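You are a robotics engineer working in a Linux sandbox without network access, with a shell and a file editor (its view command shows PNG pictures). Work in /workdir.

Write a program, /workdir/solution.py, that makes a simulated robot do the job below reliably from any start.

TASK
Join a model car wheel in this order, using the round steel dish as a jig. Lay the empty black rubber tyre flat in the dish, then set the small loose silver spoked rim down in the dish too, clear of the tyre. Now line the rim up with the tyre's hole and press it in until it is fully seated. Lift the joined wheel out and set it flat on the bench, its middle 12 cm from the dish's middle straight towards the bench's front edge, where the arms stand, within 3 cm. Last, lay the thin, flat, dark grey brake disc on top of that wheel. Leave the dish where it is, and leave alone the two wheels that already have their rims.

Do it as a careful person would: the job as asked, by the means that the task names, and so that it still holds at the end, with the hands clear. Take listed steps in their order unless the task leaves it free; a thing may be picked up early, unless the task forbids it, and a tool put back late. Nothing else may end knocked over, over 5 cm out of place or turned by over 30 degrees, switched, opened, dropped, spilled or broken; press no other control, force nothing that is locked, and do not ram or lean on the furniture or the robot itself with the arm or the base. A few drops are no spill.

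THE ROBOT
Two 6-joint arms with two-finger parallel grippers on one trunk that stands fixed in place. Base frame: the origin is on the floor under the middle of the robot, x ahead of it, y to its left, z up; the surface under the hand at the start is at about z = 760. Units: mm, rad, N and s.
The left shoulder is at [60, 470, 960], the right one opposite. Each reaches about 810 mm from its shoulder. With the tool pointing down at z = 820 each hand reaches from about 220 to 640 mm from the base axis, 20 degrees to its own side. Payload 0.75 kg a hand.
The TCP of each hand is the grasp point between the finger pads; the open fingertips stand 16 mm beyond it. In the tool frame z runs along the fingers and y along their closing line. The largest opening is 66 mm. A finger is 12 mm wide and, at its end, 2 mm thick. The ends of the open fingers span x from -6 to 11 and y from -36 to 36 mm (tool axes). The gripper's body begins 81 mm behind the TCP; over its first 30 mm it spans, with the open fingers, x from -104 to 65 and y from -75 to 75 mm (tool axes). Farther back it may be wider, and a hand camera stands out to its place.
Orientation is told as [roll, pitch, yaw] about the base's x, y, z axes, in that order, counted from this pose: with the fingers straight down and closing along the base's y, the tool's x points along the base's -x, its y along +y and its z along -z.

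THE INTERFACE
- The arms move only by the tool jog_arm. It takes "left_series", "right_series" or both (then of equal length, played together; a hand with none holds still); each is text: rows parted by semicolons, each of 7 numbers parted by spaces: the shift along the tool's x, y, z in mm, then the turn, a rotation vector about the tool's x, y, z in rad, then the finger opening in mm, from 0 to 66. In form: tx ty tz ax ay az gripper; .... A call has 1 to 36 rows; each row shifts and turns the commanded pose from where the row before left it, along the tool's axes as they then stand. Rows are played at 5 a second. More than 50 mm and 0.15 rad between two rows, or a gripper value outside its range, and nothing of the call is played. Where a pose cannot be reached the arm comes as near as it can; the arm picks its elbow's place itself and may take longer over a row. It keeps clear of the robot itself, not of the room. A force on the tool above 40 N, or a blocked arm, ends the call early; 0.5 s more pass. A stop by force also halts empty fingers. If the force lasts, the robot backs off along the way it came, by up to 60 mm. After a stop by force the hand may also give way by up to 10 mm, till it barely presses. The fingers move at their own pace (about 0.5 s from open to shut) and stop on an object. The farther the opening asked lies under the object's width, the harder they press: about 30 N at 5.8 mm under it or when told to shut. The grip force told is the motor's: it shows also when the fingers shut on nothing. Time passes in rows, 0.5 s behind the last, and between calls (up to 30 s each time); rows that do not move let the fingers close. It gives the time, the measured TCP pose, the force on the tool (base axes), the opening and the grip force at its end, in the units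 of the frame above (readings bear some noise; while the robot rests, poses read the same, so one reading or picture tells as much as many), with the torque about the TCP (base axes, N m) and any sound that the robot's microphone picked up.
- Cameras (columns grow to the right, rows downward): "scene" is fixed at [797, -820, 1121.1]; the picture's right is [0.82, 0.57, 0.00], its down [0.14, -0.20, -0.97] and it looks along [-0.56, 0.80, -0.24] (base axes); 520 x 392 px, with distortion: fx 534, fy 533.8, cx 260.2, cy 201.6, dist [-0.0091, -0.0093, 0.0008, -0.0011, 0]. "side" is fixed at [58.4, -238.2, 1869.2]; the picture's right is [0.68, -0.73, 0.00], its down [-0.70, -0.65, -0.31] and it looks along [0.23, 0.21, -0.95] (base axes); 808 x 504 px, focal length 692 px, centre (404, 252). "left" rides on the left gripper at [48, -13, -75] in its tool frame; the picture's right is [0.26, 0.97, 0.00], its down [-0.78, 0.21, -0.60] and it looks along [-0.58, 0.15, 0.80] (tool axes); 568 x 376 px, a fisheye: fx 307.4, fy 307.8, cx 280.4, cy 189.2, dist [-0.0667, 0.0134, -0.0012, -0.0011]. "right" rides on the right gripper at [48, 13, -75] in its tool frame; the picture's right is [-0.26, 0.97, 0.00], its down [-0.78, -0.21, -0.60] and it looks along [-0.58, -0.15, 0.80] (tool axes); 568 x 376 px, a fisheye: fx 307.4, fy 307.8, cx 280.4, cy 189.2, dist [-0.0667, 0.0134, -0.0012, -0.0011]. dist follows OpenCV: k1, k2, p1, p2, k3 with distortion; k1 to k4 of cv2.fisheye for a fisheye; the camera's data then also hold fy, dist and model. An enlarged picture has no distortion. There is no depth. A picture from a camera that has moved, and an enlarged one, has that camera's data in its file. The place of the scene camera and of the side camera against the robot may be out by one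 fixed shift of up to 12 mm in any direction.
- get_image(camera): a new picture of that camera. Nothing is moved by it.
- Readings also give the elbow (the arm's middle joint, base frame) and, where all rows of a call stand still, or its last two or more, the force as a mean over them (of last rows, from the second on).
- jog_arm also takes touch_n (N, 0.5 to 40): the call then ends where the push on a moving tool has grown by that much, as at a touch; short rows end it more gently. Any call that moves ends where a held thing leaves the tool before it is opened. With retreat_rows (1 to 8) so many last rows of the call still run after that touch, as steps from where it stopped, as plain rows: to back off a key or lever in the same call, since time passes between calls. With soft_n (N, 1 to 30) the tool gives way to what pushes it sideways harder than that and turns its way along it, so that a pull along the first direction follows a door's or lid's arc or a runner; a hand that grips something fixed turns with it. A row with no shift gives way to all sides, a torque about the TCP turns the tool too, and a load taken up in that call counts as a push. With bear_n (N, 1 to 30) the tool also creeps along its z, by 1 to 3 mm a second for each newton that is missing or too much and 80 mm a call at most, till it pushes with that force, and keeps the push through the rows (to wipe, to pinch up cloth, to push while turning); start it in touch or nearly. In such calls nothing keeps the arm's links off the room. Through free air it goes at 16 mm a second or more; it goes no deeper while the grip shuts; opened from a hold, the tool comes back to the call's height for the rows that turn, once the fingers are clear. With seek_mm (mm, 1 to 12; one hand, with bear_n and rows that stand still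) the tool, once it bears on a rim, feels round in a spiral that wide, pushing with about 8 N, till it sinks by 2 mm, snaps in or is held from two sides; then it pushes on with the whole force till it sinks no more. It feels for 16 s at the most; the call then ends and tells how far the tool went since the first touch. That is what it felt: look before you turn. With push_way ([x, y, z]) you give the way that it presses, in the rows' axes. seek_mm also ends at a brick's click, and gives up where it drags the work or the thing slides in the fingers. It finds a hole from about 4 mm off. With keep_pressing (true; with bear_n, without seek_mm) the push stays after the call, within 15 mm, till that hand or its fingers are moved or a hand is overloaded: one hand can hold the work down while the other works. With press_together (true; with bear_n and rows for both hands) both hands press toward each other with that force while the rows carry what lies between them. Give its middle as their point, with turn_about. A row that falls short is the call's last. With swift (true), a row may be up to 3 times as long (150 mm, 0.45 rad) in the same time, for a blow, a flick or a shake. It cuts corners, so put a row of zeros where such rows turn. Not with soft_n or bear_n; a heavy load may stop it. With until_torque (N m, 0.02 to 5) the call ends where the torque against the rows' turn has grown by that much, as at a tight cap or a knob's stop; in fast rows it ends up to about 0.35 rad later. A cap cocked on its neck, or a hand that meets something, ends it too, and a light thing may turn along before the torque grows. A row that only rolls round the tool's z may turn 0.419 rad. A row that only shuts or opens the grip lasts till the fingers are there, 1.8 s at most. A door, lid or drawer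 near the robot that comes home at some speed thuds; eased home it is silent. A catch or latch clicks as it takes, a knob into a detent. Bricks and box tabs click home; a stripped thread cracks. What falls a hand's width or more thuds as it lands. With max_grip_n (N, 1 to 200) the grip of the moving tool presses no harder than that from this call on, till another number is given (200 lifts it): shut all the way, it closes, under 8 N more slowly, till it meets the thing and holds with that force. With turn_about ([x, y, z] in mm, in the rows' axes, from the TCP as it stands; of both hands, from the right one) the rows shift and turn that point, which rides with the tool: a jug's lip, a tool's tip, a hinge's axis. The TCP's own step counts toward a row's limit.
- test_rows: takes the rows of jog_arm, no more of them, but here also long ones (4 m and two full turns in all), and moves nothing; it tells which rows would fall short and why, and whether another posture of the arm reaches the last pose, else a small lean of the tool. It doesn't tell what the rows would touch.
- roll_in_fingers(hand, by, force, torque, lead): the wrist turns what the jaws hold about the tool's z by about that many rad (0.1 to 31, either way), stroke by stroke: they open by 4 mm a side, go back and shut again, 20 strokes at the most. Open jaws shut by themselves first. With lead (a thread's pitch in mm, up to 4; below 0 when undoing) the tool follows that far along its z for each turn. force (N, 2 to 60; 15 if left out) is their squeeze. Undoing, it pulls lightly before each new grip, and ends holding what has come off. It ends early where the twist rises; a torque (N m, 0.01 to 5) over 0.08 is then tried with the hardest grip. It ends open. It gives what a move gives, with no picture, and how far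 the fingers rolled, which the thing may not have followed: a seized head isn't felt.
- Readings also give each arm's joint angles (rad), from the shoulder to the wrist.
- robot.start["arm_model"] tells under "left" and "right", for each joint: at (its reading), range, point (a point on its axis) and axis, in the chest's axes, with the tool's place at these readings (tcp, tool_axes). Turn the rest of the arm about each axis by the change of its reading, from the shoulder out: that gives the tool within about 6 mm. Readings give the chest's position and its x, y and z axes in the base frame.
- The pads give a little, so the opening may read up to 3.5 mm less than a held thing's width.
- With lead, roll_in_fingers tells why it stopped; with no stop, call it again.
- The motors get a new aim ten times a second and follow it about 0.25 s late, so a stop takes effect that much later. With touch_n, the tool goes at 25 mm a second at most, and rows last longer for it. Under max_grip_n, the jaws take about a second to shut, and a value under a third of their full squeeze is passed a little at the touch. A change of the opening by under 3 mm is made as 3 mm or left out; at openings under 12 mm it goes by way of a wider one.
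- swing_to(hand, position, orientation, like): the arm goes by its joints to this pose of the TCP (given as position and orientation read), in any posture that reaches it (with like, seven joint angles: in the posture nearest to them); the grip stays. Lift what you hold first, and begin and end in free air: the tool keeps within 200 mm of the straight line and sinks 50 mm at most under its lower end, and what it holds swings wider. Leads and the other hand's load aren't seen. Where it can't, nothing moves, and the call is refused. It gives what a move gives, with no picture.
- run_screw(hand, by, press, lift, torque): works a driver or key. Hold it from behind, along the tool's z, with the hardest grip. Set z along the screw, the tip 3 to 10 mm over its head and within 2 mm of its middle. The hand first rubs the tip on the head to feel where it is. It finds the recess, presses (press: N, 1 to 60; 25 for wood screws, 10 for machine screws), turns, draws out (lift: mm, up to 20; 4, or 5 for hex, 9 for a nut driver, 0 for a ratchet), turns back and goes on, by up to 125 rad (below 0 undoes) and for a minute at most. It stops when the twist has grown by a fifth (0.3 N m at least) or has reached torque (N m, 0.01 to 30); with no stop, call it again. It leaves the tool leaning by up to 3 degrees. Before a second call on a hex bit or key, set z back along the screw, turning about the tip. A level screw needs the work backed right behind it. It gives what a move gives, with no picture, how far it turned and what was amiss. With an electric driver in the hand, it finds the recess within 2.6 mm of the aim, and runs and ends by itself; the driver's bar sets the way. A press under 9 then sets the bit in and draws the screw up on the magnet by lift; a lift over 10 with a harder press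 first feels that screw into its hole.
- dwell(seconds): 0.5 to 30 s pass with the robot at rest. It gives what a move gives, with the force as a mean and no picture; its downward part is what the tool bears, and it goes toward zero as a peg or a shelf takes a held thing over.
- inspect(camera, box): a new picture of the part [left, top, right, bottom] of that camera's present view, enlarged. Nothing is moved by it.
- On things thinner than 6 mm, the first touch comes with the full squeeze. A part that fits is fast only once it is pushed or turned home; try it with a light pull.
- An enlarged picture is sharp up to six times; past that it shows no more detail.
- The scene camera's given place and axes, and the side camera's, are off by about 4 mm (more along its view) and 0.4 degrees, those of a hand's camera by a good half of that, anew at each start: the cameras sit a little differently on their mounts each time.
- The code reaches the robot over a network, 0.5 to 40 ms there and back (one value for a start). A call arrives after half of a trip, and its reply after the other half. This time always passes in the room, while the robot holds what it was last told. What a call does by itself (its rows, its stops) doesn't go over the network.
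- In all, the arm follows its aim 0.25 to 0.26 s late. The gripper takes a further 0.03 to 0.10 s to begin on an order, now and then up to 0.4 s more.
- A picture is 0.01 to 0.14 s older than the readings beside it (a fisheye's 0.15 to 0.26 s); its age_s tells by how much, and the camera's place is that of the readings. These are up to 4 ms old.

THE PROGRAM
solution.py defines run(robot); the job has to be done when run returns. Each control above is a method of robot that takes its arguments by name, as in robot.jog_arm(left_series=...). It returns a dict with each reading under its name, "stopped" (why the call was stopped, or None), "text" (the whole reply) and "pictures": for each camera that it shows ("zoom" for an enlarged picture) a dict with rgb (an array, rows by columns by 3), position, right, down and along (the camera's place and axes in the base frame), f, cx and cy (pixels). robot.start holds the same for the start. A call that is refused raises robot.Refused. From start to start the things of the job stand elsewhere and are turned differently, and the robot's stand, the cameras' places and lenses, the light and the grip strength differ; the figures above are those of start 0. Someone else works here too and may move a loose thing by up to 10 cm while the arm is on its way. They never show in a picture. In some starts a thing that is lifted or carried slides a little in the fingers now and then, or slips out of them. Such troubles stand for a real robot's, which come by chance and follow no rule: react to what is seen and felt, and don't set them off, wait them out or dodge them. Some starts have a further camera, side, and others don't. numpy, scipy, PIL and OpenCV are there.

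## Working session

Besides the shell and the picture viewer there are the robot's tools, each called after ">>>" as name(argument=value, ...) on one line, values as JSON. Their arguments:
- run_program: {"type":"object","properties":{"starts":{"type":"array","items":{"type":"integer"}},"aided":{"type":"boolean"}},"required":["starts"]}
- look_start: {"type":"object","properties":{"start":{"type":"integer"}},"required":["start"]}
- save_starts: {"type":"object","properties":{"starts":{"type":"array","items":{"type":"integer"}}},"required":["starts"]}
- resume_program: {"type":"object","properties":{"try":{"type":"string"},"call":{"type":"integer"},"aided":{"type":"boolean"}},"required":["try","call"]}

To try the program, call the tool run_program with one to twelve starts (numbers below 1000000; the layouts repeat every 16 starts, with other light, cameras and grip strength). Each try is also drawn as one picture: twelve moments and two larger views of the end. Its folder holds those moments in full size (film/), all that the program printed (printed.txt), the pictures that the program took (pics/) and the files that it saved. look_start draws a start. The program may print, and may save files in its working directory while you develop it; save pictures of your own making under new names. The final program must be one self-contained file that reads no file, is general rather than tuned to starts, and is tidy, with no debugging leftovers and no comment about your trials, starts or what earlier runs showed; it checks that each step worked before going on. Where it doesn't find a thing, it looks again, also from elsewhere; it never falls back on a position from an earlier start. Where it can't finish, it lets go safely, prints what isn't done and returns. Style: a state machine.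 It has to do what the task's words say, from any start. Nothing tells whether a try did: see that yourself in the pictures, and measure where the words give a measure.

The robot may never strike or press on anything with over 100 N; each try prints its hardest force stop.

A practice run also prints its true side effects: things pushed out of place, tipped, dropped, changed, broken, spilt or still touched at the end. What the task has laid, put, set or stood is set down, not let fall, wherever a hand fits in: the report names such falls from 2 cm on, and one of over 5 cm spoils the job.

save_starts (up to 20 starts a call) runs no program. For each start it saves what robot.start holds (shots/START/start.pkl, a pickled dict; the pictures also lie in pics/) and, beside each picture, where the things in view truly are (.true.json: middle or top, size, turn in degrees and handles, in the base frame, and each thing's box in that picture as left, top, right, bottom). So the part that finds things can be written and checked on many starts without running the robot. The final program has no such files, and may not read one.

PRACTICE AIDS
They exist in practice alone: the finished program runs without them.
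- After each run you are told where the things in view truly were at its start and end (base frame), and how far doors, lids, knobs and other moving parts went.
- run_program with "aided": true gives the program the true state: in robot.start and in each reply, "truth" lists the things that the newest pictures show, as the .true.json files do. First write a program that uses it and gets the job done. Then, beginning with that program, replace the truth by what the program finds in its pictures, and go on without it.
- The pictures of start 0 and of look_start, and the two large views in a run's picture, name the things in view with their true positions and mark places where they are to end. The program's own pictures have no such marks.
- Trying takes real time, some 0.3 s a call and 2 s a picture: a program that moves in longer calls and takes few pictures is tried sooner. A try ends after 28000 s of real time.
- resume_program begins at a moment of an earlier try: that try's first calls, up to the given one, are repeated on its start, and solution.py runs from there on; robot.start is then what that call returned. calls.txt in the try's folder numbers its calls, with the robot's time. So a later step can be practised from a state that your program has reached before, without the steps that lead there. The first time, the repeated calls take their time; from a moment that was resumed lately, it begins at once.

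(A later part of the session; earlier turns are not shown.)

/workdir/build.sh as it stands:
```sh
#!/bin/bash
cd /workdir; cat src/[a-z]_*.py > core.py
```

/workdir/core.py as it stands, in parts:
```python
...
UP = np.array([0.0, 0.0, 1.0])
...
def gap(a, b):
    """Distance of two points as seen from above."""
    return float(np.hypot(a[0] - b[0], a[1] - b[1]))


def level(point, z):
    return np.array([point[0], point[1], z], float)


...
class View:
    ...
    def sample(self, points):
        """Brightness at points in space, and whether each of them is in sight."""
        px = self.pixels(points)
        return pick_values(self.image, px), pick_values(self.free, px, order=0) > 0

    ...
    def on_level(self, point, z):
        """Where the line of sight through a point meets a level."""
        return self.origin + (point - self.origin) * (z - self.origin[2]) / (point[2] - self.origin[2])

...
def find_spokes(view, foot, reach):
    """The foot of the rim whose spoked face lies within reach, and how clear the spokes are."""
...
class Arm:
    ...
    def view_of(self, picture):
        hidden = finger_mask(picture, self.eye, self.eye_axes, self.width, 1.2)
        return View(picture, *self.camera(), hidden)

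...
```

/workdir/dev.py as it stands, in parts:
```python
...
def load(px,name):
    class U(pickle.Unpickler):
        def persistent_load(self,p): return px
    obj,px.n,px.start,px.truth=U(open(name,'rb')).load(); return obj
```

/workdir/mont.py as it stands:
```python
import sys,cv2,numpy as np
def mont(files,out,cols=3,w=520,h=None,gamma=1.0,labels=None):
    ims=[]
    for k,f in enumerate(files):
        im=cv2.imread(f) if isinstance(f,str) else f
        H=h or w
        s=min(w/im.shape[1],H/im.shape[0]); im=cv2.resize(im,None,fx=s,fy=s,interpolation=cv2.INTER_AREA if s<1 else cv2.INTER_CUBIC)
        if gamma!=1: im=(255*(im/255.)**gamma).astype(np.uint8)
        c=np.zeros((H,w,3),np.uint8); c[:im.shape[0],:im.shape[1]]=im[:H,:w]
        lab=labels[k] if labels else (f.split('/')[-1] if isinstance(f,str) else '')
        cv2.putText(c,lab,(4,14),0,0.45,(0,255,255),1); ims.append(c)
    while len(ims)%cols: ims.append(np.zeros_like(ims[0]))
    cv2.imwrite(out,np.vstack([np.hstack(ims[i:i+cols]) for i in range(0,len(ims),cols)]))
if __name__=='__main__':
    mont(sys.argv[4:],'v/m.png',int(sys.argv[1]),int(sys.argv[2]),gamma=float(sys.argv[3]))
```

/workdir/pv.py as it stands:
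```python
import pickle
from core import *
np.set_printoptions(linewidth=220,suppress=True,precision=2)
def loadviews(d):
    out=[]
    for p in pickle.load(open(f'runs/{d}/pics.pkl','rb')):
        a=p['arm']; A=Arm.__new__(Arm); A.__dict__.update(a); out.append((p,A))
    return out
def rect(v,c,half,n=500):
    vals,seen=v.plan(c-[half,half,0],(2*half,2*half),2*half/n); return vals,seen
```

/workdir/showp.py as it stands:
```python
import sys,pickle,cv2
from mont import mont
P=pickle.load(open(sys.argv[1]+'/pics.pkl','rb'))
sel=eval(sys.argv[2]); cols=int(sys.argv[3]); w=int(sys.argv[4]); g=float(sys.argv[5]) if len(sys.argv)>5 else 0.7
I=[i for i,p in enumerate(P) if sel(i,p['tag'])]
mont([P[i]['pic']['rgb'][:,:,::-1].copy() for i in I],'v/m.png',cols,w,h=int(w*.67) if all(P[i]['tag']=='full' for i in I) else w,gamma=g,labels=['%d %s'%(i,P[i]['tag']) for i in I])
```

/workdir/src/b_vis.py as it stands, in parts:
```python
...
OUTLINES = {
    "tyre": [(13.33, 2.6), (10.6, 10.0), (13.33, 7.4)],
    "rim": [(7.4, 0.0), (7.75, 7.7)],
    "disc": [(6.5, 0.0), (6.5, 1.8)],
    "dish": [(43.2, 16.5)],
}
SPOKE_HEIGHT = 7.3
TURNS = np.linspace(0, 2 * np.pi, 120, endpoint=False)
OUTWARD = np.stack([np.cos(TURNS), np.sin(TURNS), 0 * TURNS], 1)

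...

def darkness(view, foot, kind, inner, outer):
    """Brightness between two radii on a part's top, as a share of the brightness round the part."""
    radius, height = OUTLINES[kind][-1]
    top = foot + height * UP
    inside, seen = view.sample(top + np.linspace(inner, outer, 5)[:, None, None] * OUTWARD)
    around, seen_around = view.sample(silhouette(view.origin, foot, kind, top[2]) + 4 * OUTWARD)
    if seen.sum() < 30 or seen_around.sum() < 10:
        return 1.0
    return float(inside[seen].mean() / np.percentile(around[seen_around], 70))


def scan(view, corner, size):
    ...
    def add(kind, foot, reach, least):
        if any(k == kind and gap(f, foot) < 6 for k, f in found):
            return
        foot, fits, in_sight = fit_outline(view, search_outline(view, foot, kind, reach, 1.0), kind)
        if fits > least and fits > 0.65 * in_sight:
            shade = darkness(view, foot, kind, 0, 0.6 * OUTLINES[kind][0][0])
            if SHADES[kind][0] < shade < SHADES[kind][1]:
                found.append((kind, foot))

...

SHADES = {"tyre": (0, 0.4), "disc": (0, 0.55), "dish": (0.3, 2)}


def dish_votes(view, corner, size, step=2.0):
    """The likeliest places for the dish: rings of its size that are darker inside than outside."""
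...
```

>>> run_program(starts=[4,1,11,7], aided=true)

```text
start 4: the program ran to its end; ended at 295 s after 227 calls; force stops 0; side effects: none; picture: runs/016_start4/film.png
truly, at the start (base frame, mm): front model tyre middle [352.0, 19.0, 765.0], turned -127.0 degrees; steel parts dish middle [473.0, -11.0, 768.0], turned -90.0 degrees; front silver model wheel middle [390.0, 100.0, 764.0], turned -90.0 degrees; bench front strip top [315.0, 50.0, 760.0], turned -90.0 degrees; grey brake disc middle [347.0, -200.0, 762.0], turned 117.0 degrees; steel tweezers middle [456.0, -250.0, 764.0], turned -90.0 degrees; tweezers leaf middle [452.0, -250.0, 763.0], turned to -0.0 degrees (shut 0.0, open 4.0); red cabin tub middle [506.0, 103.0, 771.0], turned -70.0 degrees; black chassis pan middle [667.0, -105.0, 770.0], turned -90.0 degrees; small clear bag middle [630.0, 38.0, 763.0]; red headlamp cover pair middle [658.0, 26.0, 761.0], turned -99.0 degrees; red car seat middle [625.0, 251.0, 771.0], turned -150.0 degrees; instruction sheet middle [704.0, -237.0, 760.0], its own corners [[576.0, -146.0, 760.0], [575.0, -328.0, 760.0], [832.0, -328.0, 760.0], [833.0, -147.0, 760.0]], 100% lying open; model engine middle [718.0, -107.0, 774.0], turned -90.0 degrees; kit box lid middle [595.0, -432.0, 780.0], turned 0.0 degrees; left-hand red intake duct middle [647.0, 215.0, 765.0], turned -52.0 degrees
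truly, at the end (base frame, mm): front model tyre middle [354.0, -11.0, 765.0], turned -130.0 degrees; steel parts dish middle [469.0, -11.0, 768.0], turned -90.0 degrees; front silver model wheel middle [354.0, -11.0, 765.0], turned -91.0 degrees; bench front strip top [315.0, 50.0, 760.0], turned -90.0 degrees; grey brake disc middle [352.0, -10.0, 771.0], turned 132.0 degrees; tweezers leaf middle [452.0, -250.0, 763.0], turned to -0.0 degrees (shut 0.0, open 4.0); steel tweezers middle [456.0, -250.0, 764.0], turned -90.0 degrees; grey sanding stick middle [465.0, 450.0, 762.0], turned -86.0 degrees; kit box lid middle [595.0, -432.0, 780.0], turned 0.0 degrees; red cabin tub middle [506.0, 103.0, 771.0], turned -70.0 degrees; red car seat middle [625.0, 251.0, 771.0], turned -150.0 degrees; left-hand red intake duct middle [647.0, 215.0, 765.0], turned -52.0 degrees; steel paint stirrer middle [531.0, 628.0, 761.0], turned 0.0 degrees; clear window piece middle [438.0, -689.0, 767.0], turned -170.0 degrees; blue decal card middle [675.0, 425.0, 760.0], turned -90.0 degrees; race number decal middle [681.0, 411.0, 761.0], turned -90.0 degrees
truly, parts that move: tweezers leaf turns from 0 (shut) to 4 (open) degrees: -0 at the start, -0 to -0 on the way, -0 at the end
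lay_disc: stopped in row 3 (right hand): the held thing left the tool; the commanded pose is now the measured one

start 1: the program ran to its end; ended at 259 s after 212 calls; force stops 0; side effects: none; picture: runs/016_start1/film.png
truly, at the start (base frame, mm): front model tyre middle [284.0, 70.0, 765.0], turned -80.0 degrees; steel parts dish middle [490.0, -72.0, 768.0], turned -90.0 degrees; front silver model wheel middle [390.0, 100.0, 764.0], turned -90.0 degrees; bench front strip top [315.0, 50.0, 760.0], turned -90.0 degrees; grey brake disc middle [436.0, -157.0, 762.0], turned 32.0 degrees; red cabin tub middle [506.0, 102.0, 771.0], turned -70.0 degrees; tweezers leaf middle [451.0, -250.0, 763.0], turned to -0.0 degrees (shut 0.0, open 4.0); steel tweezers middle [456.0, -250.0, 764.0], turned -90.0 degrees; small clear bag middle [630.0, 38.0, 763.0]; red car seat middle [625.0, 251.0, 771.0], turned -150.0 degrees; left-hand red intake duct middle [647.0, 215.0, 765.0], turned -52.0 degrees; red headlamp cover pair middle [658.0, 25.0, 761.0], turned -99.0 degrees; toothpick middle [687.0, 30.0, 766.0], turned -171.0 degrees; toothpick middle [698.0, 86.0, 761.0], turned -100.0 degrees; red dashboard middle [693.0, 16.0, 769.0], turned -169.0 degrees; right-hand red intake duct middle [691.0, 251.0, 766.0], turned -64.0 degrees
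truly, at the end (base frame, mm): front model tyre middle [372.0, -73.0, 765.0], turned -96.0 degrees; steel parts dish middle [483.0, -74.0, 768.0], turned -90.0 degrees; front silver model wheel middle [372.0, -73.0, 765.0], turned -94.0 degrees; bench front strip top [315.0, 50.0, 760.0], turned -90.0 degrees; grey brake disc middle [373.0, -72.0, 771.0], turned 43.0 degrees; tweezers leaf middle [451.0, -250.0, 763.0], turned to -0.0 degrees (shut 0.0, open 4.0); steel tweezers middle [456.0, -250.0, 764.0], turned -90.0 degrees; grey sanding stick middle [465.0, 450.0, 762.0], turned -86.0 degrees; kit box lid middle [595.0, -432.0, 780.0], turned 0.0 degrees; red cabin tub middle [506.0, 102.0, 771.0], turned -70.0 degrees; red car seat middle [625.0, 251.0, 771.0], turned -150.0 degrees; steel paint stirrer middle [532.0, 628.0, 761.0], turned 0.0 degrees; left-hand red intake duct middle [647.0, 215.0, 765.0], turned -52.0 degrees; clear window piece middle [438.0, -689.0, 767.0], turned -170.0 degrees; blue decal card middle [675.0, 425.0, 760.0], turned -90.0 degrees; race number decal middle [681.0, 411.0, 761.0], turned -90.0 degrees
truly, parts that move: tweezers leaf turns from 0 (shut) to 4 (open) degrees: -0 at the start, -0 to -0 on the way, -0 at the end

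start 11: the program ran to its end; ended at 317 s after 242 calls; force stops 0; side effects: none; picture: runs/016_start11/film.png
truly, at the start (base frame, mm): front model tyre middle [418.0, -16.0, 765.0], turned 4.0 degrees; steel parts dish middle [538.0, -13.0, 768.0], turned -90.0 degrees; front silver model wheel middle [440.0, 150.0, 764.0], turned -90.0 degrees; bench front strip top [365.0, 100.0, 760.0], turned -90.0 degrees; grey brake disc middle [342.0, -112.0, 762.0], turned -14.0 degrees; tweezers leaf middle [501.0, -200.0, 763.0], turned to -0.0 degrees (shut 0.0, open 4.0); steel tweezers middle [506.0, -200.0, 764.0], turned -90.0 degrees; red cabin tub middle [556.0, 152.0, 771.0], turned -70.0 degrees
truly, at the end (base frame, mm): front model tyre middle [419.0, -12.0, 765.0], turned 7.0 degrees; steel parts dish middle [532.0, -16.0, 768.0], turned -91.0 degrees; front silver model wheel middle [419.0, -12.0, 765.0], turned -107.0 degrees; bench front strip top [365.0, 100.0, 760.0], turned -90.0 degrees; grey brake disc middle [420.0, -12.0, 771.0], turned -10.0 degrees; tweezers leaf middle [501.0, -200.0, 763.0], turned to -0.0 degrees (shut 0.0, open 4.0); steel tweezers middle [506.0, -200.0, 764.0], turned -90.0 degrees; grey sanding stick middle [515.0, 500.0, 762.0], turned -86.0 degrees; red cabin tub middle [556.0, 152.0, 771.0], turned -70.0 degrees; kit box lid middle [645.0, -382.0, 780.0], turned 0.0 degrees; clear window piece middle [488.0, -639.0, 767.0], turned -170.0 degrees; open kit box middle [435.0, -665.0, 784.0], turned 180.0 degrees; red car seat middle [675.0, 301.0, 771.0], turned -150.0 degrees; red body shell middle [395.0, -711.0, 782.0], turned -92.0 degrees; rear silver model wheel middle [463.0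, -687.0, 767.0], turned -90.0 degrees; rear model tyre middle [463.0, -687.0, 767.0], turned -90.0 degrees
truly, parts that move: tweezers leaf turns from 0 (shut) to 4 (open) degrees: -0 at the start, -0 to -0 on the way, -0 at the end
lay_disc: the disc isn't where it was

start 7: the program ran to its end; ended at 228 s after 186 calls; force stops 0; side effects: tyre/cap doesn't lie flat; picture: runs/016_start7/film.png
truly, at the start (base frame, mm): front model tyre middle [348.0, 143.0, 765.0], turned -136.0 degrees; steel parts dish middle [476.0, -78.0, 768.0], turned -90.0 degrees; front silver model wheel middle [390.0, 100.0, 764.0], turned -90.0 degrees; bench front strip top [315.0, 50.0, 760.0], turned -90.0 degrees; grey brake disc middle [386.0, -187.0, 762.0], turned -76.0 degrees; steel tweezers middle [456.0, -250.0, 764.0], turned -90.0 degrees; tweezers leaf middle [451.0, -250.0, 763.0], turned to -0.0 degrees (shut 0.0, open 4.0); red cabin tub middle [506.0, 102.0, 771.0], turned -70.0 degrees; black chassis pan middle [667.0, -105.0, 770.0], turned -90.0 degrees; kit box lid middle [595.0, -432.0, 780.0], turned 0.0 degrees; instruction sheet middle [704.0, -237.0, 760.0], its own corners [[576.0, -146.0, 760.0], [575.0, -328.0, 760.0], [832.0, -329.0, 760.0], [833.0, -147.0, 760.0]], 100% lying open; small clear bag middle [630.0, 38.0, 763.0]; model engine middle [718.0, -107.0, 774.0], turned -90.0 degrees; red headlamp cover pair middle [658.0, 25.0, 761.0], turned -99.0 degrees; red car seat middle [625.0, 251.0, 771.0], turned -150.0 degrees; toothpick middle [687.0, 30.0, 766.0], turned -171.0 degrees
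truly, at the end (base frame, mm): front model tyre middle [487.0, -61.0, 769.0], turned -157.0 degrees; steel parts dish middle [478.0, -74.0, 768.0], turned -90.0 degrees; front silver model wheel middle [487.0, -61.0, 776.0], turned -103.0 degrees; bench front strip top [315.0, 50.0, 760.0], turned -90.0 degrees; grey brake disc middle [386.0, -187.0, 762.0], turned -76.0 degrees; tweezers leaf middle [451.0, -250.0, 763.0], turned to -0.0 degrees (shut 0.0, open 4.0); steel tweezers middle [456.0, -250.0, 764.0], turned -90.0 degrees; grey sanding stick middle [465.0, 450.0, 762.0], turned -86.0 degrees; kit box lid middle [595.0, -432.0, 780.0], turned 0.0 degrees; red cabin tub middle [506.0, 102.0, 771.0], turned -70.0 degrees; red car seat middle [625.0, 251.0, 771.0], turned -150.0 degrees; clear window piece middle [438.0, -689.0, 767.0], turned -170.0 degrees; left-hand red intake duct middle [647.0, 215.0, 765.0], turned -52.0 degrees; steel paint stirrer middle [532.0, 628.0, 761.0], turned 0.0 degrees; open kit box middle [385.0, -715.0, 784.0], turned 180.0 degrees; blue decal card middle [675.0, 425.0, 760.0], turned -90.0 degrees
truly, parts that move: tweezers leaf turns from 0 (shut) to 4 (open) degrees: -0 at the start, -0 to -0 on the way, -0 at the end
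insert_rim: the rim doesn't sit right in the fingers
insert_rim: the rim isn't where it was
insert_rim: the rim isn't where it was
insert_rim: the rim isn't where it was
insert_rim: the rim isn't where it was
insert_rim: the rim isn't where it was
insert_rim: the rim isn't where it was
insert_rim: the rim isn't where it was
Not done: the job stopped at 'insert_rim'.
```

```bash
cd /workdir; grep -A75 "STATE insert_rim" runs/016_start7/log.txt | head -62 | cut -c1-170
```

```text
[108] STATE insert_rim
[110]    measure rim [-0.2 -0.1 0.0] 0.75
[112]    measure rim [-0.1 -0.2 0.0] 0.55
[113]   settle [1.3 -1.1 -0.3]
[114]   settle [0.2 -0.2 1.1]
[115]   settle [-0.4 -0.6 0.9]
[116]   settle [-0.0 -0.2 0.7]
[117]   grip rim 14.20
[120]    measure rim [-1.0 -1.0 0.0] 0.28
[120] TROUBLE the rim doesn't sit right in the fingers
[123]   down [4.2 4.6 12.0] [1.0 55.0 14.0 3.0 1.0 3.0]
[126] STATE insert_rim
[128] look right [510.0 -70.0 880.0] True ((disc [391.0 -186.0]) (rim [601.0 -88.0]) (rim [393.0 -185.0]) (rim [464.0 -46.0]) (dish [483.0 -73.0]))
[128]    measure dish [0.0 -0.0 0.0] 1.00 1.00
[129]    measure rim [-3.9 -4.1 0.0] 0.16
[130]    measure rim [3.1 -3.8 0.0] 0.18
[131]    measure rim [-5.4 5.8 0.0] 0.09
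[132]    measure rim [7.8 16.7 0.0] 0.29
[134]    measure rim [-2.5 -1.0 0.0] 0.23
[134] TROUBLE the rim isn't where it was
[135] STATE insert_rim
[137] look right [510.0 -70.0 880.0] True ((disc [391.0 -186.0]) (rim [394.0 -185.0]) (rim [464.0 -45.0]) (dish [484.0 -73.0]))
[137]    measure dish [0.0 0.0 0.0] 0.99 1.00
[138]    measure rim [3.1 -3.8 0.0] 0.18
[139]    measure rim [-5.9 6.1 0.0] 0.10
[140]    measure rim [7.8 16.6 0.0] 0.28
[142]    measure rim [-2.5 -1.4 0.0] 0.23
[142] TROUBLE the rim isn't where it was
[143] STATE insert_rim
[145] look right [510.0 -70.0 880.0] True ((disc [392.0 -186.0]) (rim [394.0 -184.0]) (rim [464.0 -45.0]) (dish [484.0 -73.0]))
[145]    measure dish [0.0 0.0 0.0] 1.00 1.00
[146]    measure rim [3.5 -4.1 0.0] 0.19
[147]    measure rim [-6.0 4.9 0.0] 0.09
[148]    measure rim [8.3 16.7 0.0] 0.30
[150]    measure rim [-2.1 -3.6 0.0] 0.22
[150] TROUBLE the rim isn't where it was
[151] STATE insert_rim
[153] look right [510.0 -70.0 880.0] True ((disc [391.0 -186.0]) (rim [463.0 -44.0]) (rim [393.0 -184.0]) (dish [484.0 -73.0]))
[153]    measure dish [-0.0 -0.0 0.0] 0.99 1.00
[154]    measure rim [-2.6 5.5 0.0] 0.10
[155]    measure rim [3.2 -4.2 0.0] 0.18
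[156]    measure rim [7.9 16.5 0.0] 0.30
[158]    measure rim [-2.5 -1.3 0.0] 0.22
[158] TROUBLE the rim isn't where it was
[159] STATE insert_rim
[161] look right [510.0 -70.0 880.0] True ((disc [391.0 -186.0]) (rim [601.0 -89.0]) (rim [393.0 -184.0]) (rim [463.0 -44.0]) (dish [484.0 -73.0]))
[161]    measure dish [-0.0 0.0 0.0] 1.00 1.00
[162]    measure rim [-4.4 2.5 0.0] 0.19
[163]    measure rim [3.6 -4.1 0.0] 0.18
[164]    measure rim [-5.0 3.5 0.0] 0.10
[165]    measure rim [7.6 16.6 0.0] 0.28
[167]    measure rim [-1.4 -3.1 0.0] 0.23
[167] TROUBLE the rim isn't where it was
[167] STATE insert_rim
[169] look right [510.0 -70.0 880.0] True ((disc [392.0 -185.0]) (rim [465.0 -45.0]) (rim [601.0 -89.0]) (rim [394.0 -184.0]) (rim [508.0 88.0]) (dish [485.0 -74.0]))
[169]    measure dish [0.0 0.0 0.0] 1.00 1.00
[170]    measure rim [-6.0 6.0 0.0] 0.09
[171]    measure rim [-5.5 1.5 0.0] 0.18
[172]    measure rim [4.1 -4.0 0.0] 0.18
[173]    measure rim [6.4 13.2 0.0] 0.30
[175]    measure rim [-2.5 -1.2 0.0] 0.23
[175] TROUBLE the rim isn't where it was
```

```bash
cd /workdir && for s in 4 1 11; do echo == $s; grep -E "hook|sunk|swept|upright|^\[[0-9]+\] depth|press|truth" runs/016_start$s/log.txt | sed 's/ q[0-9./]*//; s/\.0\b//g' | cut -c1-130; done
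```

```text
== 4
[101] hook -1.00 4.91
[106]   sunk depth 2.7 rel [-0.6 1.6] tyre [-0.5 -0] [-1 1 8] 9 1 [473 -11]
[108]   swept depth 3.5 rel [-0.2 0.2] tyre [-2 -2.1] [0 0 7] 9 0 [473 -11]
[110]   sunk2 depth 4.9 rel [-0.3 0.5] tyre [-2 -2.2] [0 -1 5] 9 0 [473 -11]
[112]   upright depth 6.4 rel [-0.1 0.4] tyre [-2 -2.4] [-1 0 4] 0 0 [473 -11]
[115]   sunk3 depth 6.5 rel [-0.1 0.3] tyre [-1.7 -2.1] [0 0 4] 0 0 [473 -11]
[115] depth 6.61 4.91
[119] hook -1.00 4.91
[123]   sunk depth 2.3 rel [-0.5 2.8] tyre [-0.1 0.1] [-2 1 8] 9 1 [472 -11]
[125]   swept depth 1.6 rel [0.1 -0.3] tyre [-0.8 -0.2] [1 0 9] 10 0 [471 -11]
[127]   sunk2 depth 5 rel [-0.3 0.7] tyre [-1.2 -0.5] [0 -1 5] 10 0 [471 -11]
[129]   upright depth 6.1 rel [-0.1 0.3] tyre [-1.5 -0.7] [0 0 4] 1 0 [471 -12]
[132]   sunk3 depth 6.4 rel [0.1 -0.1] tyre [-0.9 -1] [0 0 4] 1 0 [472 -11]
[132] depth 6.54 4.91
[136] hook -1.00 4.91
[140]   sunk depth 2.6 rel [-0.2 1.4] tyre [0.2 0.4] [0 0 8] 9 0 [472 -11]
[142]   swept depth 1 rel [0.1 -0.5] tyre [0.9 -2.1] [1 -1 9] 9 0 [472 -11]
[144]   sunk2 depth 3.8 rel [-0.1 0.2] tyre [1.2 -2.1] [0 0 6] 9 0 [472 -11]
[146]   upright depth 6.2 rel [-0.2 0.3] tyre [0.5 -2.5] [0 0 4] 1 1 [471 -10]
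[149]   sunk3 depth 6.3 rel [-0.1 0.3] tyre [0.6 -2.3] [0 0 4] 1 1 [471 -10]
[149] depth 6.54 4.91
[152]   truth released rim-tyre [0 0 1] disc-tyre [-131 -193 -7] tyre-dish [7 3 1] dish [471 -10 768] tilt (0 0 0)
[152] STATE press_rim
[160] press 10 (8.20 7.70 9.90) [-0.7 0.4 7.5] snap
[161] press 16 (17.20 17.00 19.50) [-0.9 0.4 7.2] snap
[162]   truth pressed rim-tyre [0 0 0] disc-tyre [-130 -192 -7] tyre-dish [7 3 1] dish [470 -11 768] tilt (0 0 0)
[187]   truth wheel rim-tyre [0 0 0] disc-tyre [-7 -189 -3] tyre-dish [-115 0 -3] dish [469 -11 768] tilt (0 0 0)
[225]   truth disc rim-tyre [0 0 0] disc-tyre [-2 1 6] tyre-dish [-115 0 -3] dish [469 -11 768] tilt (0 0 0)
== 1
[99] hook -1.00 5.21
[104]   sunk depth 1.8 rel [-4.2 10.2] tyre [4.9 -7.1] [-2 1 8] 10 2 [487 -73]
[106]   swept depth 1.4 rel [0 -0.7] tyre [0.5 0.1] [1 0 9] 10 0 [487 -73]
[108]   sunk2 depth 5.3 rel [0 0.1] tyre [-0.1 -0.5] [1 0 5] 10 0 [487 -73]
[110]   upright depth 6.4 rel [0.4 0] tyre [0.8 -0.6] [0 0 3] 1 0 [488 -72]
[113]   sunk3 depth 6.6 rel [0.3 -0.1] tyre [2.2 -0.6] [0 0 3] 1 0 [489 -71]
[113] depth 6.65 5.21
[117] hook -1.00 5.21
[123]   sunk depth 2.3 rel [-0.2 2.4] tyre [-0 -0.1] [-2 2 8] 11 1 [487 -72]
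[125]   swept depth 0.8 rel [0.4 -0.9] tyre [-0.6 -0.8] [1 0 9] 11 0 [487 -73]
[127]   sunk2 depth 5.1 rel [0 0.3] tyre [-1.4 -1.1] [0 0 5] 11 0 [487 -73]
[129]   upright depth 6.5 rel [0.2 0] tyre [-1.4 -1] [-1 0 3] 0 0 [487 -73]
[132]   sunk3 depth 6.3 rel [0.3 -0.1] tyre [-1.2 -0.9] [0 0 4] 0 0 [487 -73]
[132] depth 6.78 5.21
[136] hook -1.00 5.21
[142]   sunk depth 1.9 rel [-0.6 2.3] tyre [-0.1 0.1] [-2 1 8] 10 1 [487 -73]
[144]   swept depth 0.6 rel [0.3 -1] tyre [-1.1 -0.9] [1 -1 9] 10 0 [487 -73]
[146]   sunk2 depth 4 rel [0.2 -0.1] tyre [-0.8 -1.8] [0 0 6] 10 0 [487 -73]
[148]   upright depth 6.3 rel [0.4 0] tyre [-1 -3.2] [-1 0 3] 0 0 [487 -73]
[151]   sunk3 depth 6.2 rel [0.4 -0.2] tyre [0 -3.1] [0 0 4] 1 0 [487 -73]
[151] depth 6.76 5.21
[154]   truth released rim-tyre [0 0 1] disc-tyre [-55 -89 -7] tyre-dish [6 4 1] dish [485 -72 768] tilt (0 0 0)
[154] STATE press_rim
[165] press 10 (3.90 4.30 10.80) [-0.4 0.2 8.7] 
[166] press 16 (6.60 6.70 17.90) [-0.6 0.1 7.6] snap
[167] press 22 (8.90 9.80 28.00) [-0.6 0.1 7.4] snap
[168]   truth pressed rim-tyre [0 0 0] disc-tyre [-54 -88 -7] tyre-dish [6 4 1] dish [484 -73 768] tilt (0 0 0)
[190]   truth wheel rim-tyre [0 0 0] disc-tyre [64 -83 -3] tyre-dish [-111 0 -3] dish [483 -74 768] tilt (0 0 0)
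[211]   truth disc rim-tyre [0 0 0] disc-tyre [1 1 6] tyre-dish [-111 1 -3] dish [483 -74 768] tilt (0 0 0)
== 11
[119] hook -1.00 3.63
[125]   sunk depth 1.9 rel [-0.4 2.4] tyre [-0.5 -0] [-1 1 8] 10 1 [537 -13]
[127]   swept depth -0.2 rel [-1.2 4.2] tyre [1.1 -5.6] [2 -1 10] 10 0 [537 -13]
[129]   sunk2 depth 2.9 rel [-0.9 9.8] tyre [0.9 -10.7] [1 -1 6] 10 4 [537 -13]
[131]   swept depth 1.6 rel [0.8 -0.1] tyre [-0.6 -4.4] [1 -1 8] 12 0 [537 -14]
[133]   sunk2 depth 3.1 rel [0.9 0.2] tyre [0.1 -4.7] [0 0 6] 12 0 [537 -13]
[135]   upright depth 4.4 rel [0.8 0.2] tyre [1.7 -4.6] [0 0 5] 2 0 [538 -12]
[138]   sunk3 depth 3 rel [0.9 0.2] tyre [4.9 -4.5] [0 1 6] 2 0 [538 -12]
[138] depth 4.53 3.63
[142] hook -1.00 3.63
[145]   sunk depth 1.3 rel [-0 3.5] tyre [0 -0.2] [-2 2 8] 12 1 [538 -12]
[147]   swept depth 1.3 rel [-0.2 2.8] tyre [-0.3 -0.5] [-1 2 8] 12 0 [538 -13]
[149]   sunk2 depth 1.7 rel [-0 1.4] tyre [0.2 -0] [0 1 8] 13 0 [538 -12]
[151]   swept depth 2.5 rel [-0.1 -0.3] tyre [-0.5 0.1] [0 -1 7] 13 0 [538 -12]
[153]   sunk2 depth 2.7 rel [0 0.4] tyre [-0.5 0.4] [1 0 7] 13 0 [537 -12]
[155]   upright depth 4.3 rel [0 -0.2] tyre [0.2 0.8] [0 0 5] 2 0 [538 -11]
[158]   sunk3 depth 4.7 rel [0.1 -0] tyre [0.9 0.8] [0 0 4] 2 0 [538 -11]
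[158] depth 4.46 3.63
[162] hook -1.00 3.63
[168]   sunk depth 1.2 rel [0.6 1.8] tyre [0.5 0.2] [0 2 8] 12 3 [536 -12]
[170]   swept depth 0.3 rel [-0.2 -0.7] tyre [1.4 -1.9] [1 -1 9] 12 0 [536 -12]
[172]   sunk2 depth 3.1 rel [-0.1 -0.1] tyre [0.6 -2.3] [0 0 6] 12 0 [536 -12]
[174]   upright depth 4.5 rel [-0 -0.3] tyre [-0.2 -2.3] [0 0 5] 2 0 [536 -13]
[177]   sunk3 depth 4.3 rel [-0 -0.3] tyre [-0.9 -2.2] [0 0 5] 2 0 [535 -13]
[177] depth 4.63 3.63
[180]   truth released rim-tyre [0 0 1] disc-tyre [-204 -106 -7] tyre-dish [11 8 1] dish [535 -14 768] tilt (0 0 0)
[180] STATE press_rim
[188] press 10 (12.00 9.80 8.50) [-1.6 -2.2 8.8] snap
[189] press 16 (4.30 6.50 16.20) [-2 -3.3 8.4] snap
[190]   truth pressed rim-tyre [0 0 0] disc-tyre [-202 -104 -7] tyre-dish [11 8 1] dish [533 -16 768] tilt (1 1 0)
[213]   truth wheel rim-tyre [0 0 0] disc-tyre [-77 -100 -3] tyre-dish [-113 4 -3] dish [532 -16 768] tilt (0 0 0)
[240]   truth disc rim-tyre [0 0 0] disc-tyre [1 0 6] tyre-dish [-113 4 -3] dish [532 -16 768] tilt (0 0 0)
```

```bash
cd /workdir && python3 showp.py runs/016_start7 "lambda i,t: int(t.split()[0]) in (110,112,120,134,128,132)" 6 260 0.7; cp v/m.png v/m1.png; tail -42 runs/016_start4/log.txt | cut -c1-150; for s in 4 1 11; do grep -E "measure rim" runs/016_start$s/log.txt | awk '{printf "%s ", $NF}'; echo; done
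```

```text
[152]    measure tyre [0.4 0.4 0.0] 0.62 0.62
[152]   truth released rim-tyre [0.0 0.0 1.0] disc-tyre [-131.0 -193.0 -7.0] tyre-dish [7.0 3.0 1.0] dish [471.0 -10.0 768.0] tilt (0 0 0)
[152] STATE press_rim
[154]    measure tyre [-0.5 0.5 0.0] 0.57 0.58
[155]    measure rim [-0.1 0.2 0.0] 0.88
[155] hub False
[158]   down [-0.3 1.2 -1.1] [0.0 25.0 4.0 -4.0 2.0 -5.0]
[160] press 10 (8.20 7.70 9.90) [-0.7 0.4 7.5] snap
[161] press 16 (17.20 17.00 19.50) [-0.9 0.4 7.2] snap
[162]   truth pressed rim-tyre [0.0 0.0 0.0] disc-tyre [-130.0 -192.0 -7.0] tyre-dish [7.0 3.0 1.0] dish [470.0 -11.0 768.0] tilt (0 0 0)
[165]    measure tyre [-1.8 -1.6 0.0] 0.96 1.00
[165] STATE set_wheel
[165] carry tyre right [470.3 -8.4 763.7] [347.7 -10.5 760.0] 15.00
[167]    measure tyre [0.1 0.2 0.0] 0.86 1.00
[169]    measure tyre [0.1 0.3 0.0] 0.80 1.00
[175]   down [-0.9 -0.6 -1.3] [3.0 29.0 -1.0 4.0 4.0 3.0]
[177]    measure tyre [0.1 -0.0 0.0] 0.82 1.00
[178]   grip tyre 25.20
[181]    measure tyre [0.2 0.7 0.0] 0.63 0.63
[183]   down [0.1 1.0 0.1] [1.0 33.0 3.0 2.0 -1.0 1.0]
[187]    measure tyre [0.7 0.5 0.0] 1.00 1.00
[187]   truth wheel rim-tyre [0.0 0.0 0.0] disc-tyre [-7.0 -189.0 -3.0] tyre-dish [-115.0 0.0 -3.0] dish [469.0 -11.0 768.0] tilt (0 0 0)
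[187] STATE lay_disc
[189]    measure disc [0.3 -0.2 0.0] 0.81 1.00
[191]    measure disc [0.2 0.1 0.0] 0.85 1.00
[193]   down [-0.1 0.1 -1.6] [-1.0 36.0 -0.0 7.0 5.0 7.0]
[195]    measure disc [-0.1 -0.1 0.0] 0.88 1.00
[196]   grip disc 12.00
[197] TROUBLE stopped in row 3 (right hand): the held thing left the tool; the commanded pose is now the measured one
[199] STATE lay_disc
[201] look right [380.0 -170.0 880.0] True ((disc [338.0 -198.0]) (rim [339.0 -198.0]))
[202]    measure disc [0.5 -0.7 0.0] 0.70 1.00
[204]    measure disc [-0.1 -0.0 0.0] 0.78 1.00
[206]    measure disc [0.2 -0.1 0.0] 0.82 1.00
[211]   down [-0.2 -0.1 -0.9] [-2.0 39.0 2.0 -2.0 4.0 6.0]
[213]    measure disc [0.1 0.0 0.0] 0.87 1.00
[214]   grip disc 12.00
[217]    measure tyre [0.2 0.4 0.0] 0.64 0.76
[219]    measure disc [0.1 -0.0 0.0] 0.38 0.45
[221]   down [-0.4 1.1 -0.7] [3.0 31.0 4.0 -1.0 3.0 3.0]
[225]    measure disc [0.6 0.6 0.0] 0.76 1.00
[225]   truth disc rim-tyre [0.0 0.0 0.0] disc-tyre [-2.0 1.0 6.0] tyre-dish [-115.0 0.0 -3.0] dish [469.0 -11.0 768.0] tilt (0 0 0)
0.15 0.11 0.14 0.24 0.19 0.22 0.59 0.74 0.69 0.92 0.85 0.74 0.82 0.87 0.83 0.76 0.89 0.88 0.74 0.74 0.75 0.74 0.88 
0.12 0.13 0.14 0.21 0.17 0.23 0.59 0.70 0.93 0.87 0.84 0.89 0.85 0.80 0.89 0.81 0.49 0.39 0.39 0.38 0.74 
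0.13 0.15 0.53 0.96 0.84 0.86 0.78 0.44 0.41 0.46 0.82 0.85 0.81 0.76 0.71 0.89 0.90 0.88 0.84 0.84 0.84 0.90 
```

View /workdir/v/m1.png

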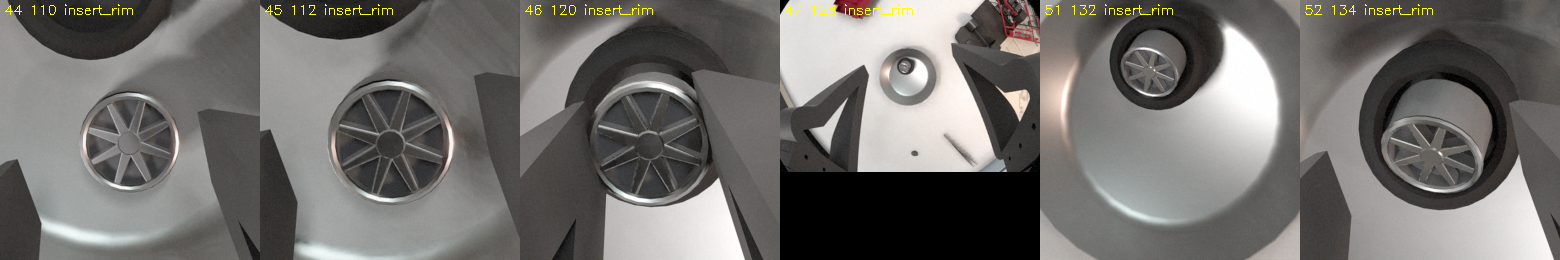

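```bash
cd /workdir && cat > t_spoke.py <<'E'
import glob,sys,time
import core
from pv import *
from scipy.ndimage import gaussian_filter1d
def dataset(runs):
    D=[]
    for d in runs:
        for p,A in loadviews(d):
            pic=p['pic']
            if pic.get('model')=='fisheye' or 'rim' not in p['truth'] or p['n']<4: continue
            v=A.view_of(pic); t=p['truth']['rim']; c=np.array(t['centre']); h,w=pic['rgb'].shape[:2]
            ray=v.axes@[(w/2-pic['cx'])/pic['f'],(h/2-pic['cy'])/pic['f'],1]
            g=v.on_level(v.origin+ray,c[2]+2); dist=gap(g,c)
            if dist<14 and t['tilt']<6 and 'disc' not in p['tag']: lab=1
            elif dist>45: lab=0; c=np.array([0,0,764]); g=v.on_level(v.origin+ray,765)
            else: continue
            D.append((d+' '+p['tag'],lab,v,level(g,c[2]-4)))
    return D
def share(values,seen,lo,reg):
    mean=(values*seen).sum(-1,keepdims=True)/np.maximum(seen.sum(-1,keepdims=True),1)
    P=np.abs(np.fft.rfft((values-mean)*seen)/values.shape[-1])**2
    return (P[...,8:41:8].sum(-1)/(P[...,lo:45].sum(-1)+reg)).mean(-1)
def variant(mode):
    turns=np.linspace(0,2*np.pi,96,endpoint=False); rings=np.arange(2.4,6.3,.6)[:,None,None]*np.stack([np.cos(turns),np.sin(turns),0*turns],1)
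    def f(view,hubs):
        values,seen=view.sample(np.asarray(hubs)[...,None,None,:]+rings); values=np.log(values+10)
        a=share(values,seen,5,7e-5)
        if mode==0: return a
        e=gaussian_filter1d(np.abs(np.roll(values,1,-1)-np.roll(values,-1,-1))*(np.roll(seen,1,-1)&np.roll(seen,-1,-1)),1,axis=-1,mode='wrap')
        b=share(e,seen,5,3e-5)
        return b if mode==1 else (a+b)/2 if mode==2 else np.maximum(a,b)
    return f
if __name__=='__main__':
    D=dataset(['016_start7','016_start1','016_start11','016_start4','015_start4']); print(len(D),sum(d[1] for d in D))
    old=core.spokedness
    for name,f in [('old',old)]+[(m,variant(m)) for m in (0,1,2)]:
        core.spokedness=f; t=time.time(); S=np.array([find_spokes(v,g,6)[1] for _,l,v,g in D]); L=np.array([d[1] for d in D])
        print(name,'pos',np.sort(S[L==1])[:10],'neg',np.sort(S[L==0])[-6:],'%.0fs'%(time.time()-t))
        print('   ',[D[i][0] for i in np.argsort(S+9*(L==0))[:4]],[D[i][0] for i in np.argsort(S*(L==0))[-2:]])
E
python3 t_spoke.py; python3 - <<'E'
import pickle,sys
sys.path.insert(0,'/workdir')
from mont import mont
I=[];T=[]
for s,ns in ((4,(152,165,187,217,219,225)),(1,(211,)),(11,(240,))):
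    for p in pickle.load(open(f'/workdir/runs/016_start{s}/pics.pkl','rb')):
        if p['n'] in ns: I.append(p['pic']['rgb'][:,:,::-1].copy()); T.append(f'{s} '+p['tag'])
mont(I,'/workdir/v/m.png',4,330,h=330,gamma=.7,labels=T)
E
```

```text
269 147
old pos [0.09 0.13 0.14 0.15 0.17 0.17 0.18 0.18 0.18 0.18] neg [0.2  0.21 0.21 0.21 0.22 0.24] 6s
    ['016_start7 15 look_round', '015_start4 223 press_rim', '015_start4 248 press_rim', '015_start4 224 press_rim'] ['016_start4 14 look_round', '016_start4 12 look_round']
0 pos [0.14 0.18 0.18 0.2  0.2  0.2  0.2  0.21 0.21 0.23] neg [0.26 0.26 0.26 0.26 0.27 0.27] 9s
    ['016_start7 15 look_round', '015_start4 224 press_rim', '015_start4 248 press_rim', '015_start4 236 press_rim'] ['016_start7 129 insert_rim', '016_start7 146 insert_rim']
1 pos [0.12 0.19 0.19 0.2  0.21 0.21 0.22 0.22 0.22 0.22] neg [0.3  0.3  0.3  0.3  0.31 0.31] 11s
    ['016_start7 15 look_round', '015_start4 224 press_rim', '015_start4 199 press_rim', '015_start4 235 press_rim'] ['015_start4 39 lay_tyre', '016_start7 162 insert_rim']
2 pos [0.15 0.15 0.16 0.16 0.17 0.17 0.17 0.18 0.19 0.19] neg [0.23 0.23 0.24 0.25 0.26 0.26] 11s
    ['016_start7 15 look_round', '015_start4 248 press_rim', '015_start4 236 press_rim', '015_start4 224 press_rim'] ['016_start4 14 look_round', '016_start1 14 look_round']
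```

View /workdir/v/m.png

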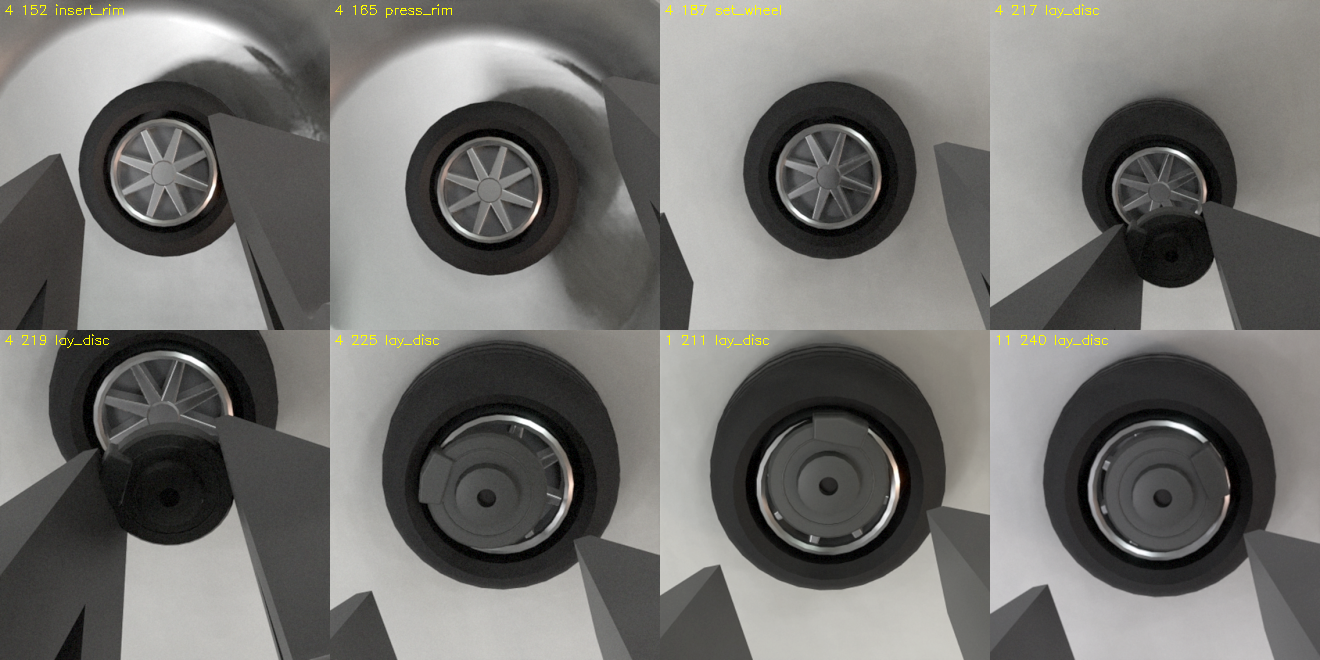

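```bash
cd /workdir && cat > t2.py <<'E'
from t_spoke import *
D=dataset(['016_start7','016_start1','016_start11','016_start4']); old=core.spokedness; S=[]
for f in [old]+[variant(m) for m in (0,1,2)]:
    core.spokedness=f; S.append([find_spokes(v,g,7)[1] for _,l,v,g in D])
S=np.array(S).T; L=np.array([d[1] for d in D])
for i in np.argsort(S[:,0]+9*(L==0))[:14]: print(D[i][0],S[i])
print('neg',S[L==0].max(0),np.percentile(S[L==0],90,axis=0))
E
python3 t2.py
```

```text
016_start7 15 look_round [0.09 0.15 0.16 0.15]
016_start7 120 insert_rim [0.33 0.31 0.43 0.37]
016_start1 179 set_wheel [0.36 0.34 0.44 0.39]
016_start1 148 insert_rim [0.37 0.4  0.38 0.37]
016_start1 110 insert_rim [0.38 0.39 0.35 0.36]
016_start1 151 insert_rim [0.38 0.39 0.39 0.39]
016_start1 135 insert_rim [0.38 0.38 0.43 0.35]
016_start1 129 insert_rim [0.39 0.42 0.36 0.37]
016_start1 117 insert_rim [0.39 0.4  0.37 0.39]
016_start1 183 set_wheel [0.39 0.38 0.36 0.36]
016_start1 113 insert_rim [0.39 0.41 0.39 0.4 ]
016_start1 116 insert_rim [0.39 0.38 0.44 0.35]
016_start1 98 insert_rim [0.39 0.38 0.45 0.35]
016_start1 136 insert_rim [0.4  0.41 0.36 0.37]
neg [0.26 0.29 0.34 0.3 ] [0.18 0.26 0.29 0.23]
```

```bash
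cd /workdir && python3 - <<'E'
s=open('src/b_vis.py').read()
s=s.replace('''def darkness(''','''def find_bore(view, foot, reach):
    """The foot of the disc whose dark centre hole lies within reach, and how clear the hole is."""
    grid = np.arange(-reach, reach + 0.01, 0.25)
    feet = foot + np.stack(np.meshgrid(grid, grid, [0]), -1).reshape(-1, 1, 3)
    hole, in_sight = view.sample(feet + DISC_HEIGHT * UP + 0.4 * OUTWARD[::20])
    hub = view.sample(feet + DISC_HEIGHT * UP + 1.6 * OUTWARD[::8])[0]
    clarity = np.log((hub.min(1) + 3) / (hole.mean(1) + 3)) * in_sight.all(1)
    return feet[clarity.argmax(), 0], float(clarity.max())


def darkness(''').replace("SPOKE_HEIGHT = 7.3\n","SPOKE_HEIGHT = 7.3\nDISC_HEIGHT = 3.0\n")
s=s.replace('''            shade = darkness(view, foot, kind, 0, 0.6 * OUTLINES[kind][0][0])
            if SHADES[kind][0] < shade < SHADES[kind][1]:
''','''            inner, outer, darkest, lightest = SHADES[kind]
            if darkest < darkness(view, foot, kind, inner, outer) < lightest:
''').replace('''SHADES = {"tyre": (0, 0.4), "disc": (0, 0.55), "dish": (0.3, 2)}


''','').replace('''SPOKE_HEIGHT = 7.3
''','''# Between two radii a part's top is within these shares of the brightness round it.
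SHADES = {"tyre": (9, 11.5, 0, 0.45), "disc": (0, 4, 0, 0.55), "dish": (0, 26, 0.3, 2)}
SPOKE_HEIGHT = 7.3
''')
open('src/b_vis.py','w').write(s)
E
./build.sh; cat > t2.py <<'E'
from pv import *
for d in ['016_start1','016_start11','016_start4']:
    out=[]
    for p,A in loadviews(d):
        pic=p['pic']
        if pic.get('model')=='fisheye' or not('disc' in p['tag'] or 'wheel' in p['tag']): continue
        v=A.view_of(pic); h,w=pic['rgb'].shape[:2]; T={k:np.array(t['centre']) for k,t in p['truth'].items()}
        g=v.on_level(v.origin+v.axes@[(w/2-pic['cx'])/pic['f'],(h/2-pic['cy'])/pic['f'],1],T['tyre'][2]+3)
        k='tyre' if gap(g,T['tyre'])<gap(g,T['disc'])+5 else 'disc'; z=T['tyre'][2]+4.5 if k=='tyre' else T['disc'][2]-1.5
        f,c=find_bore(v,level(g,z),7); out.append('%d:%s%s %.2f'%(p['n'],k,'+' if gap(T['tyre'],T['disc'])<9 else '',c))
    print(d,out)
E
python3 t2.py
```

```text
016_start1 ['173:tyre 0.44', '175:tyre 0.23', '179:tyre 0.17', '183:tyre 0.75', '190:tyre 0.29', '192:disc 1.22', '194:disc 1.37', '199:disc 1.37', '203:tyre+ 0.43', '205:tyre+ 0.80', '211:tyre+ 1.17']
016_start11 ['195:tyre 0.31', '197:tyre 0.28', '203:tyre 0.26', '207:tyre 0.47', '213:tyre 0.28', '215:disc 0.00', '218:disc 0.98', '220:disc 1.04', '222:disc 1.51', '227:disc 1.41', '232:tyre+ 0.34', '234:tyre+ 0.91', '240:tyre+ 1.08']
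016_start4 ['167:tyre 0.30', '169:tyre 0.14', '177:tyre 0.25', '181:tyre 0.37', '187:tyre 0.39', '189:disc 1.15', '191:disc 1.55', '195:disc 1.32', '202:disc 0.78', '204:disc 1.13', '206:disc 1.43', '213:disc 1.46', '217:tyre+ 0.58', '219:tyre+ 0.68', '225:tyre+ 1.14']
```

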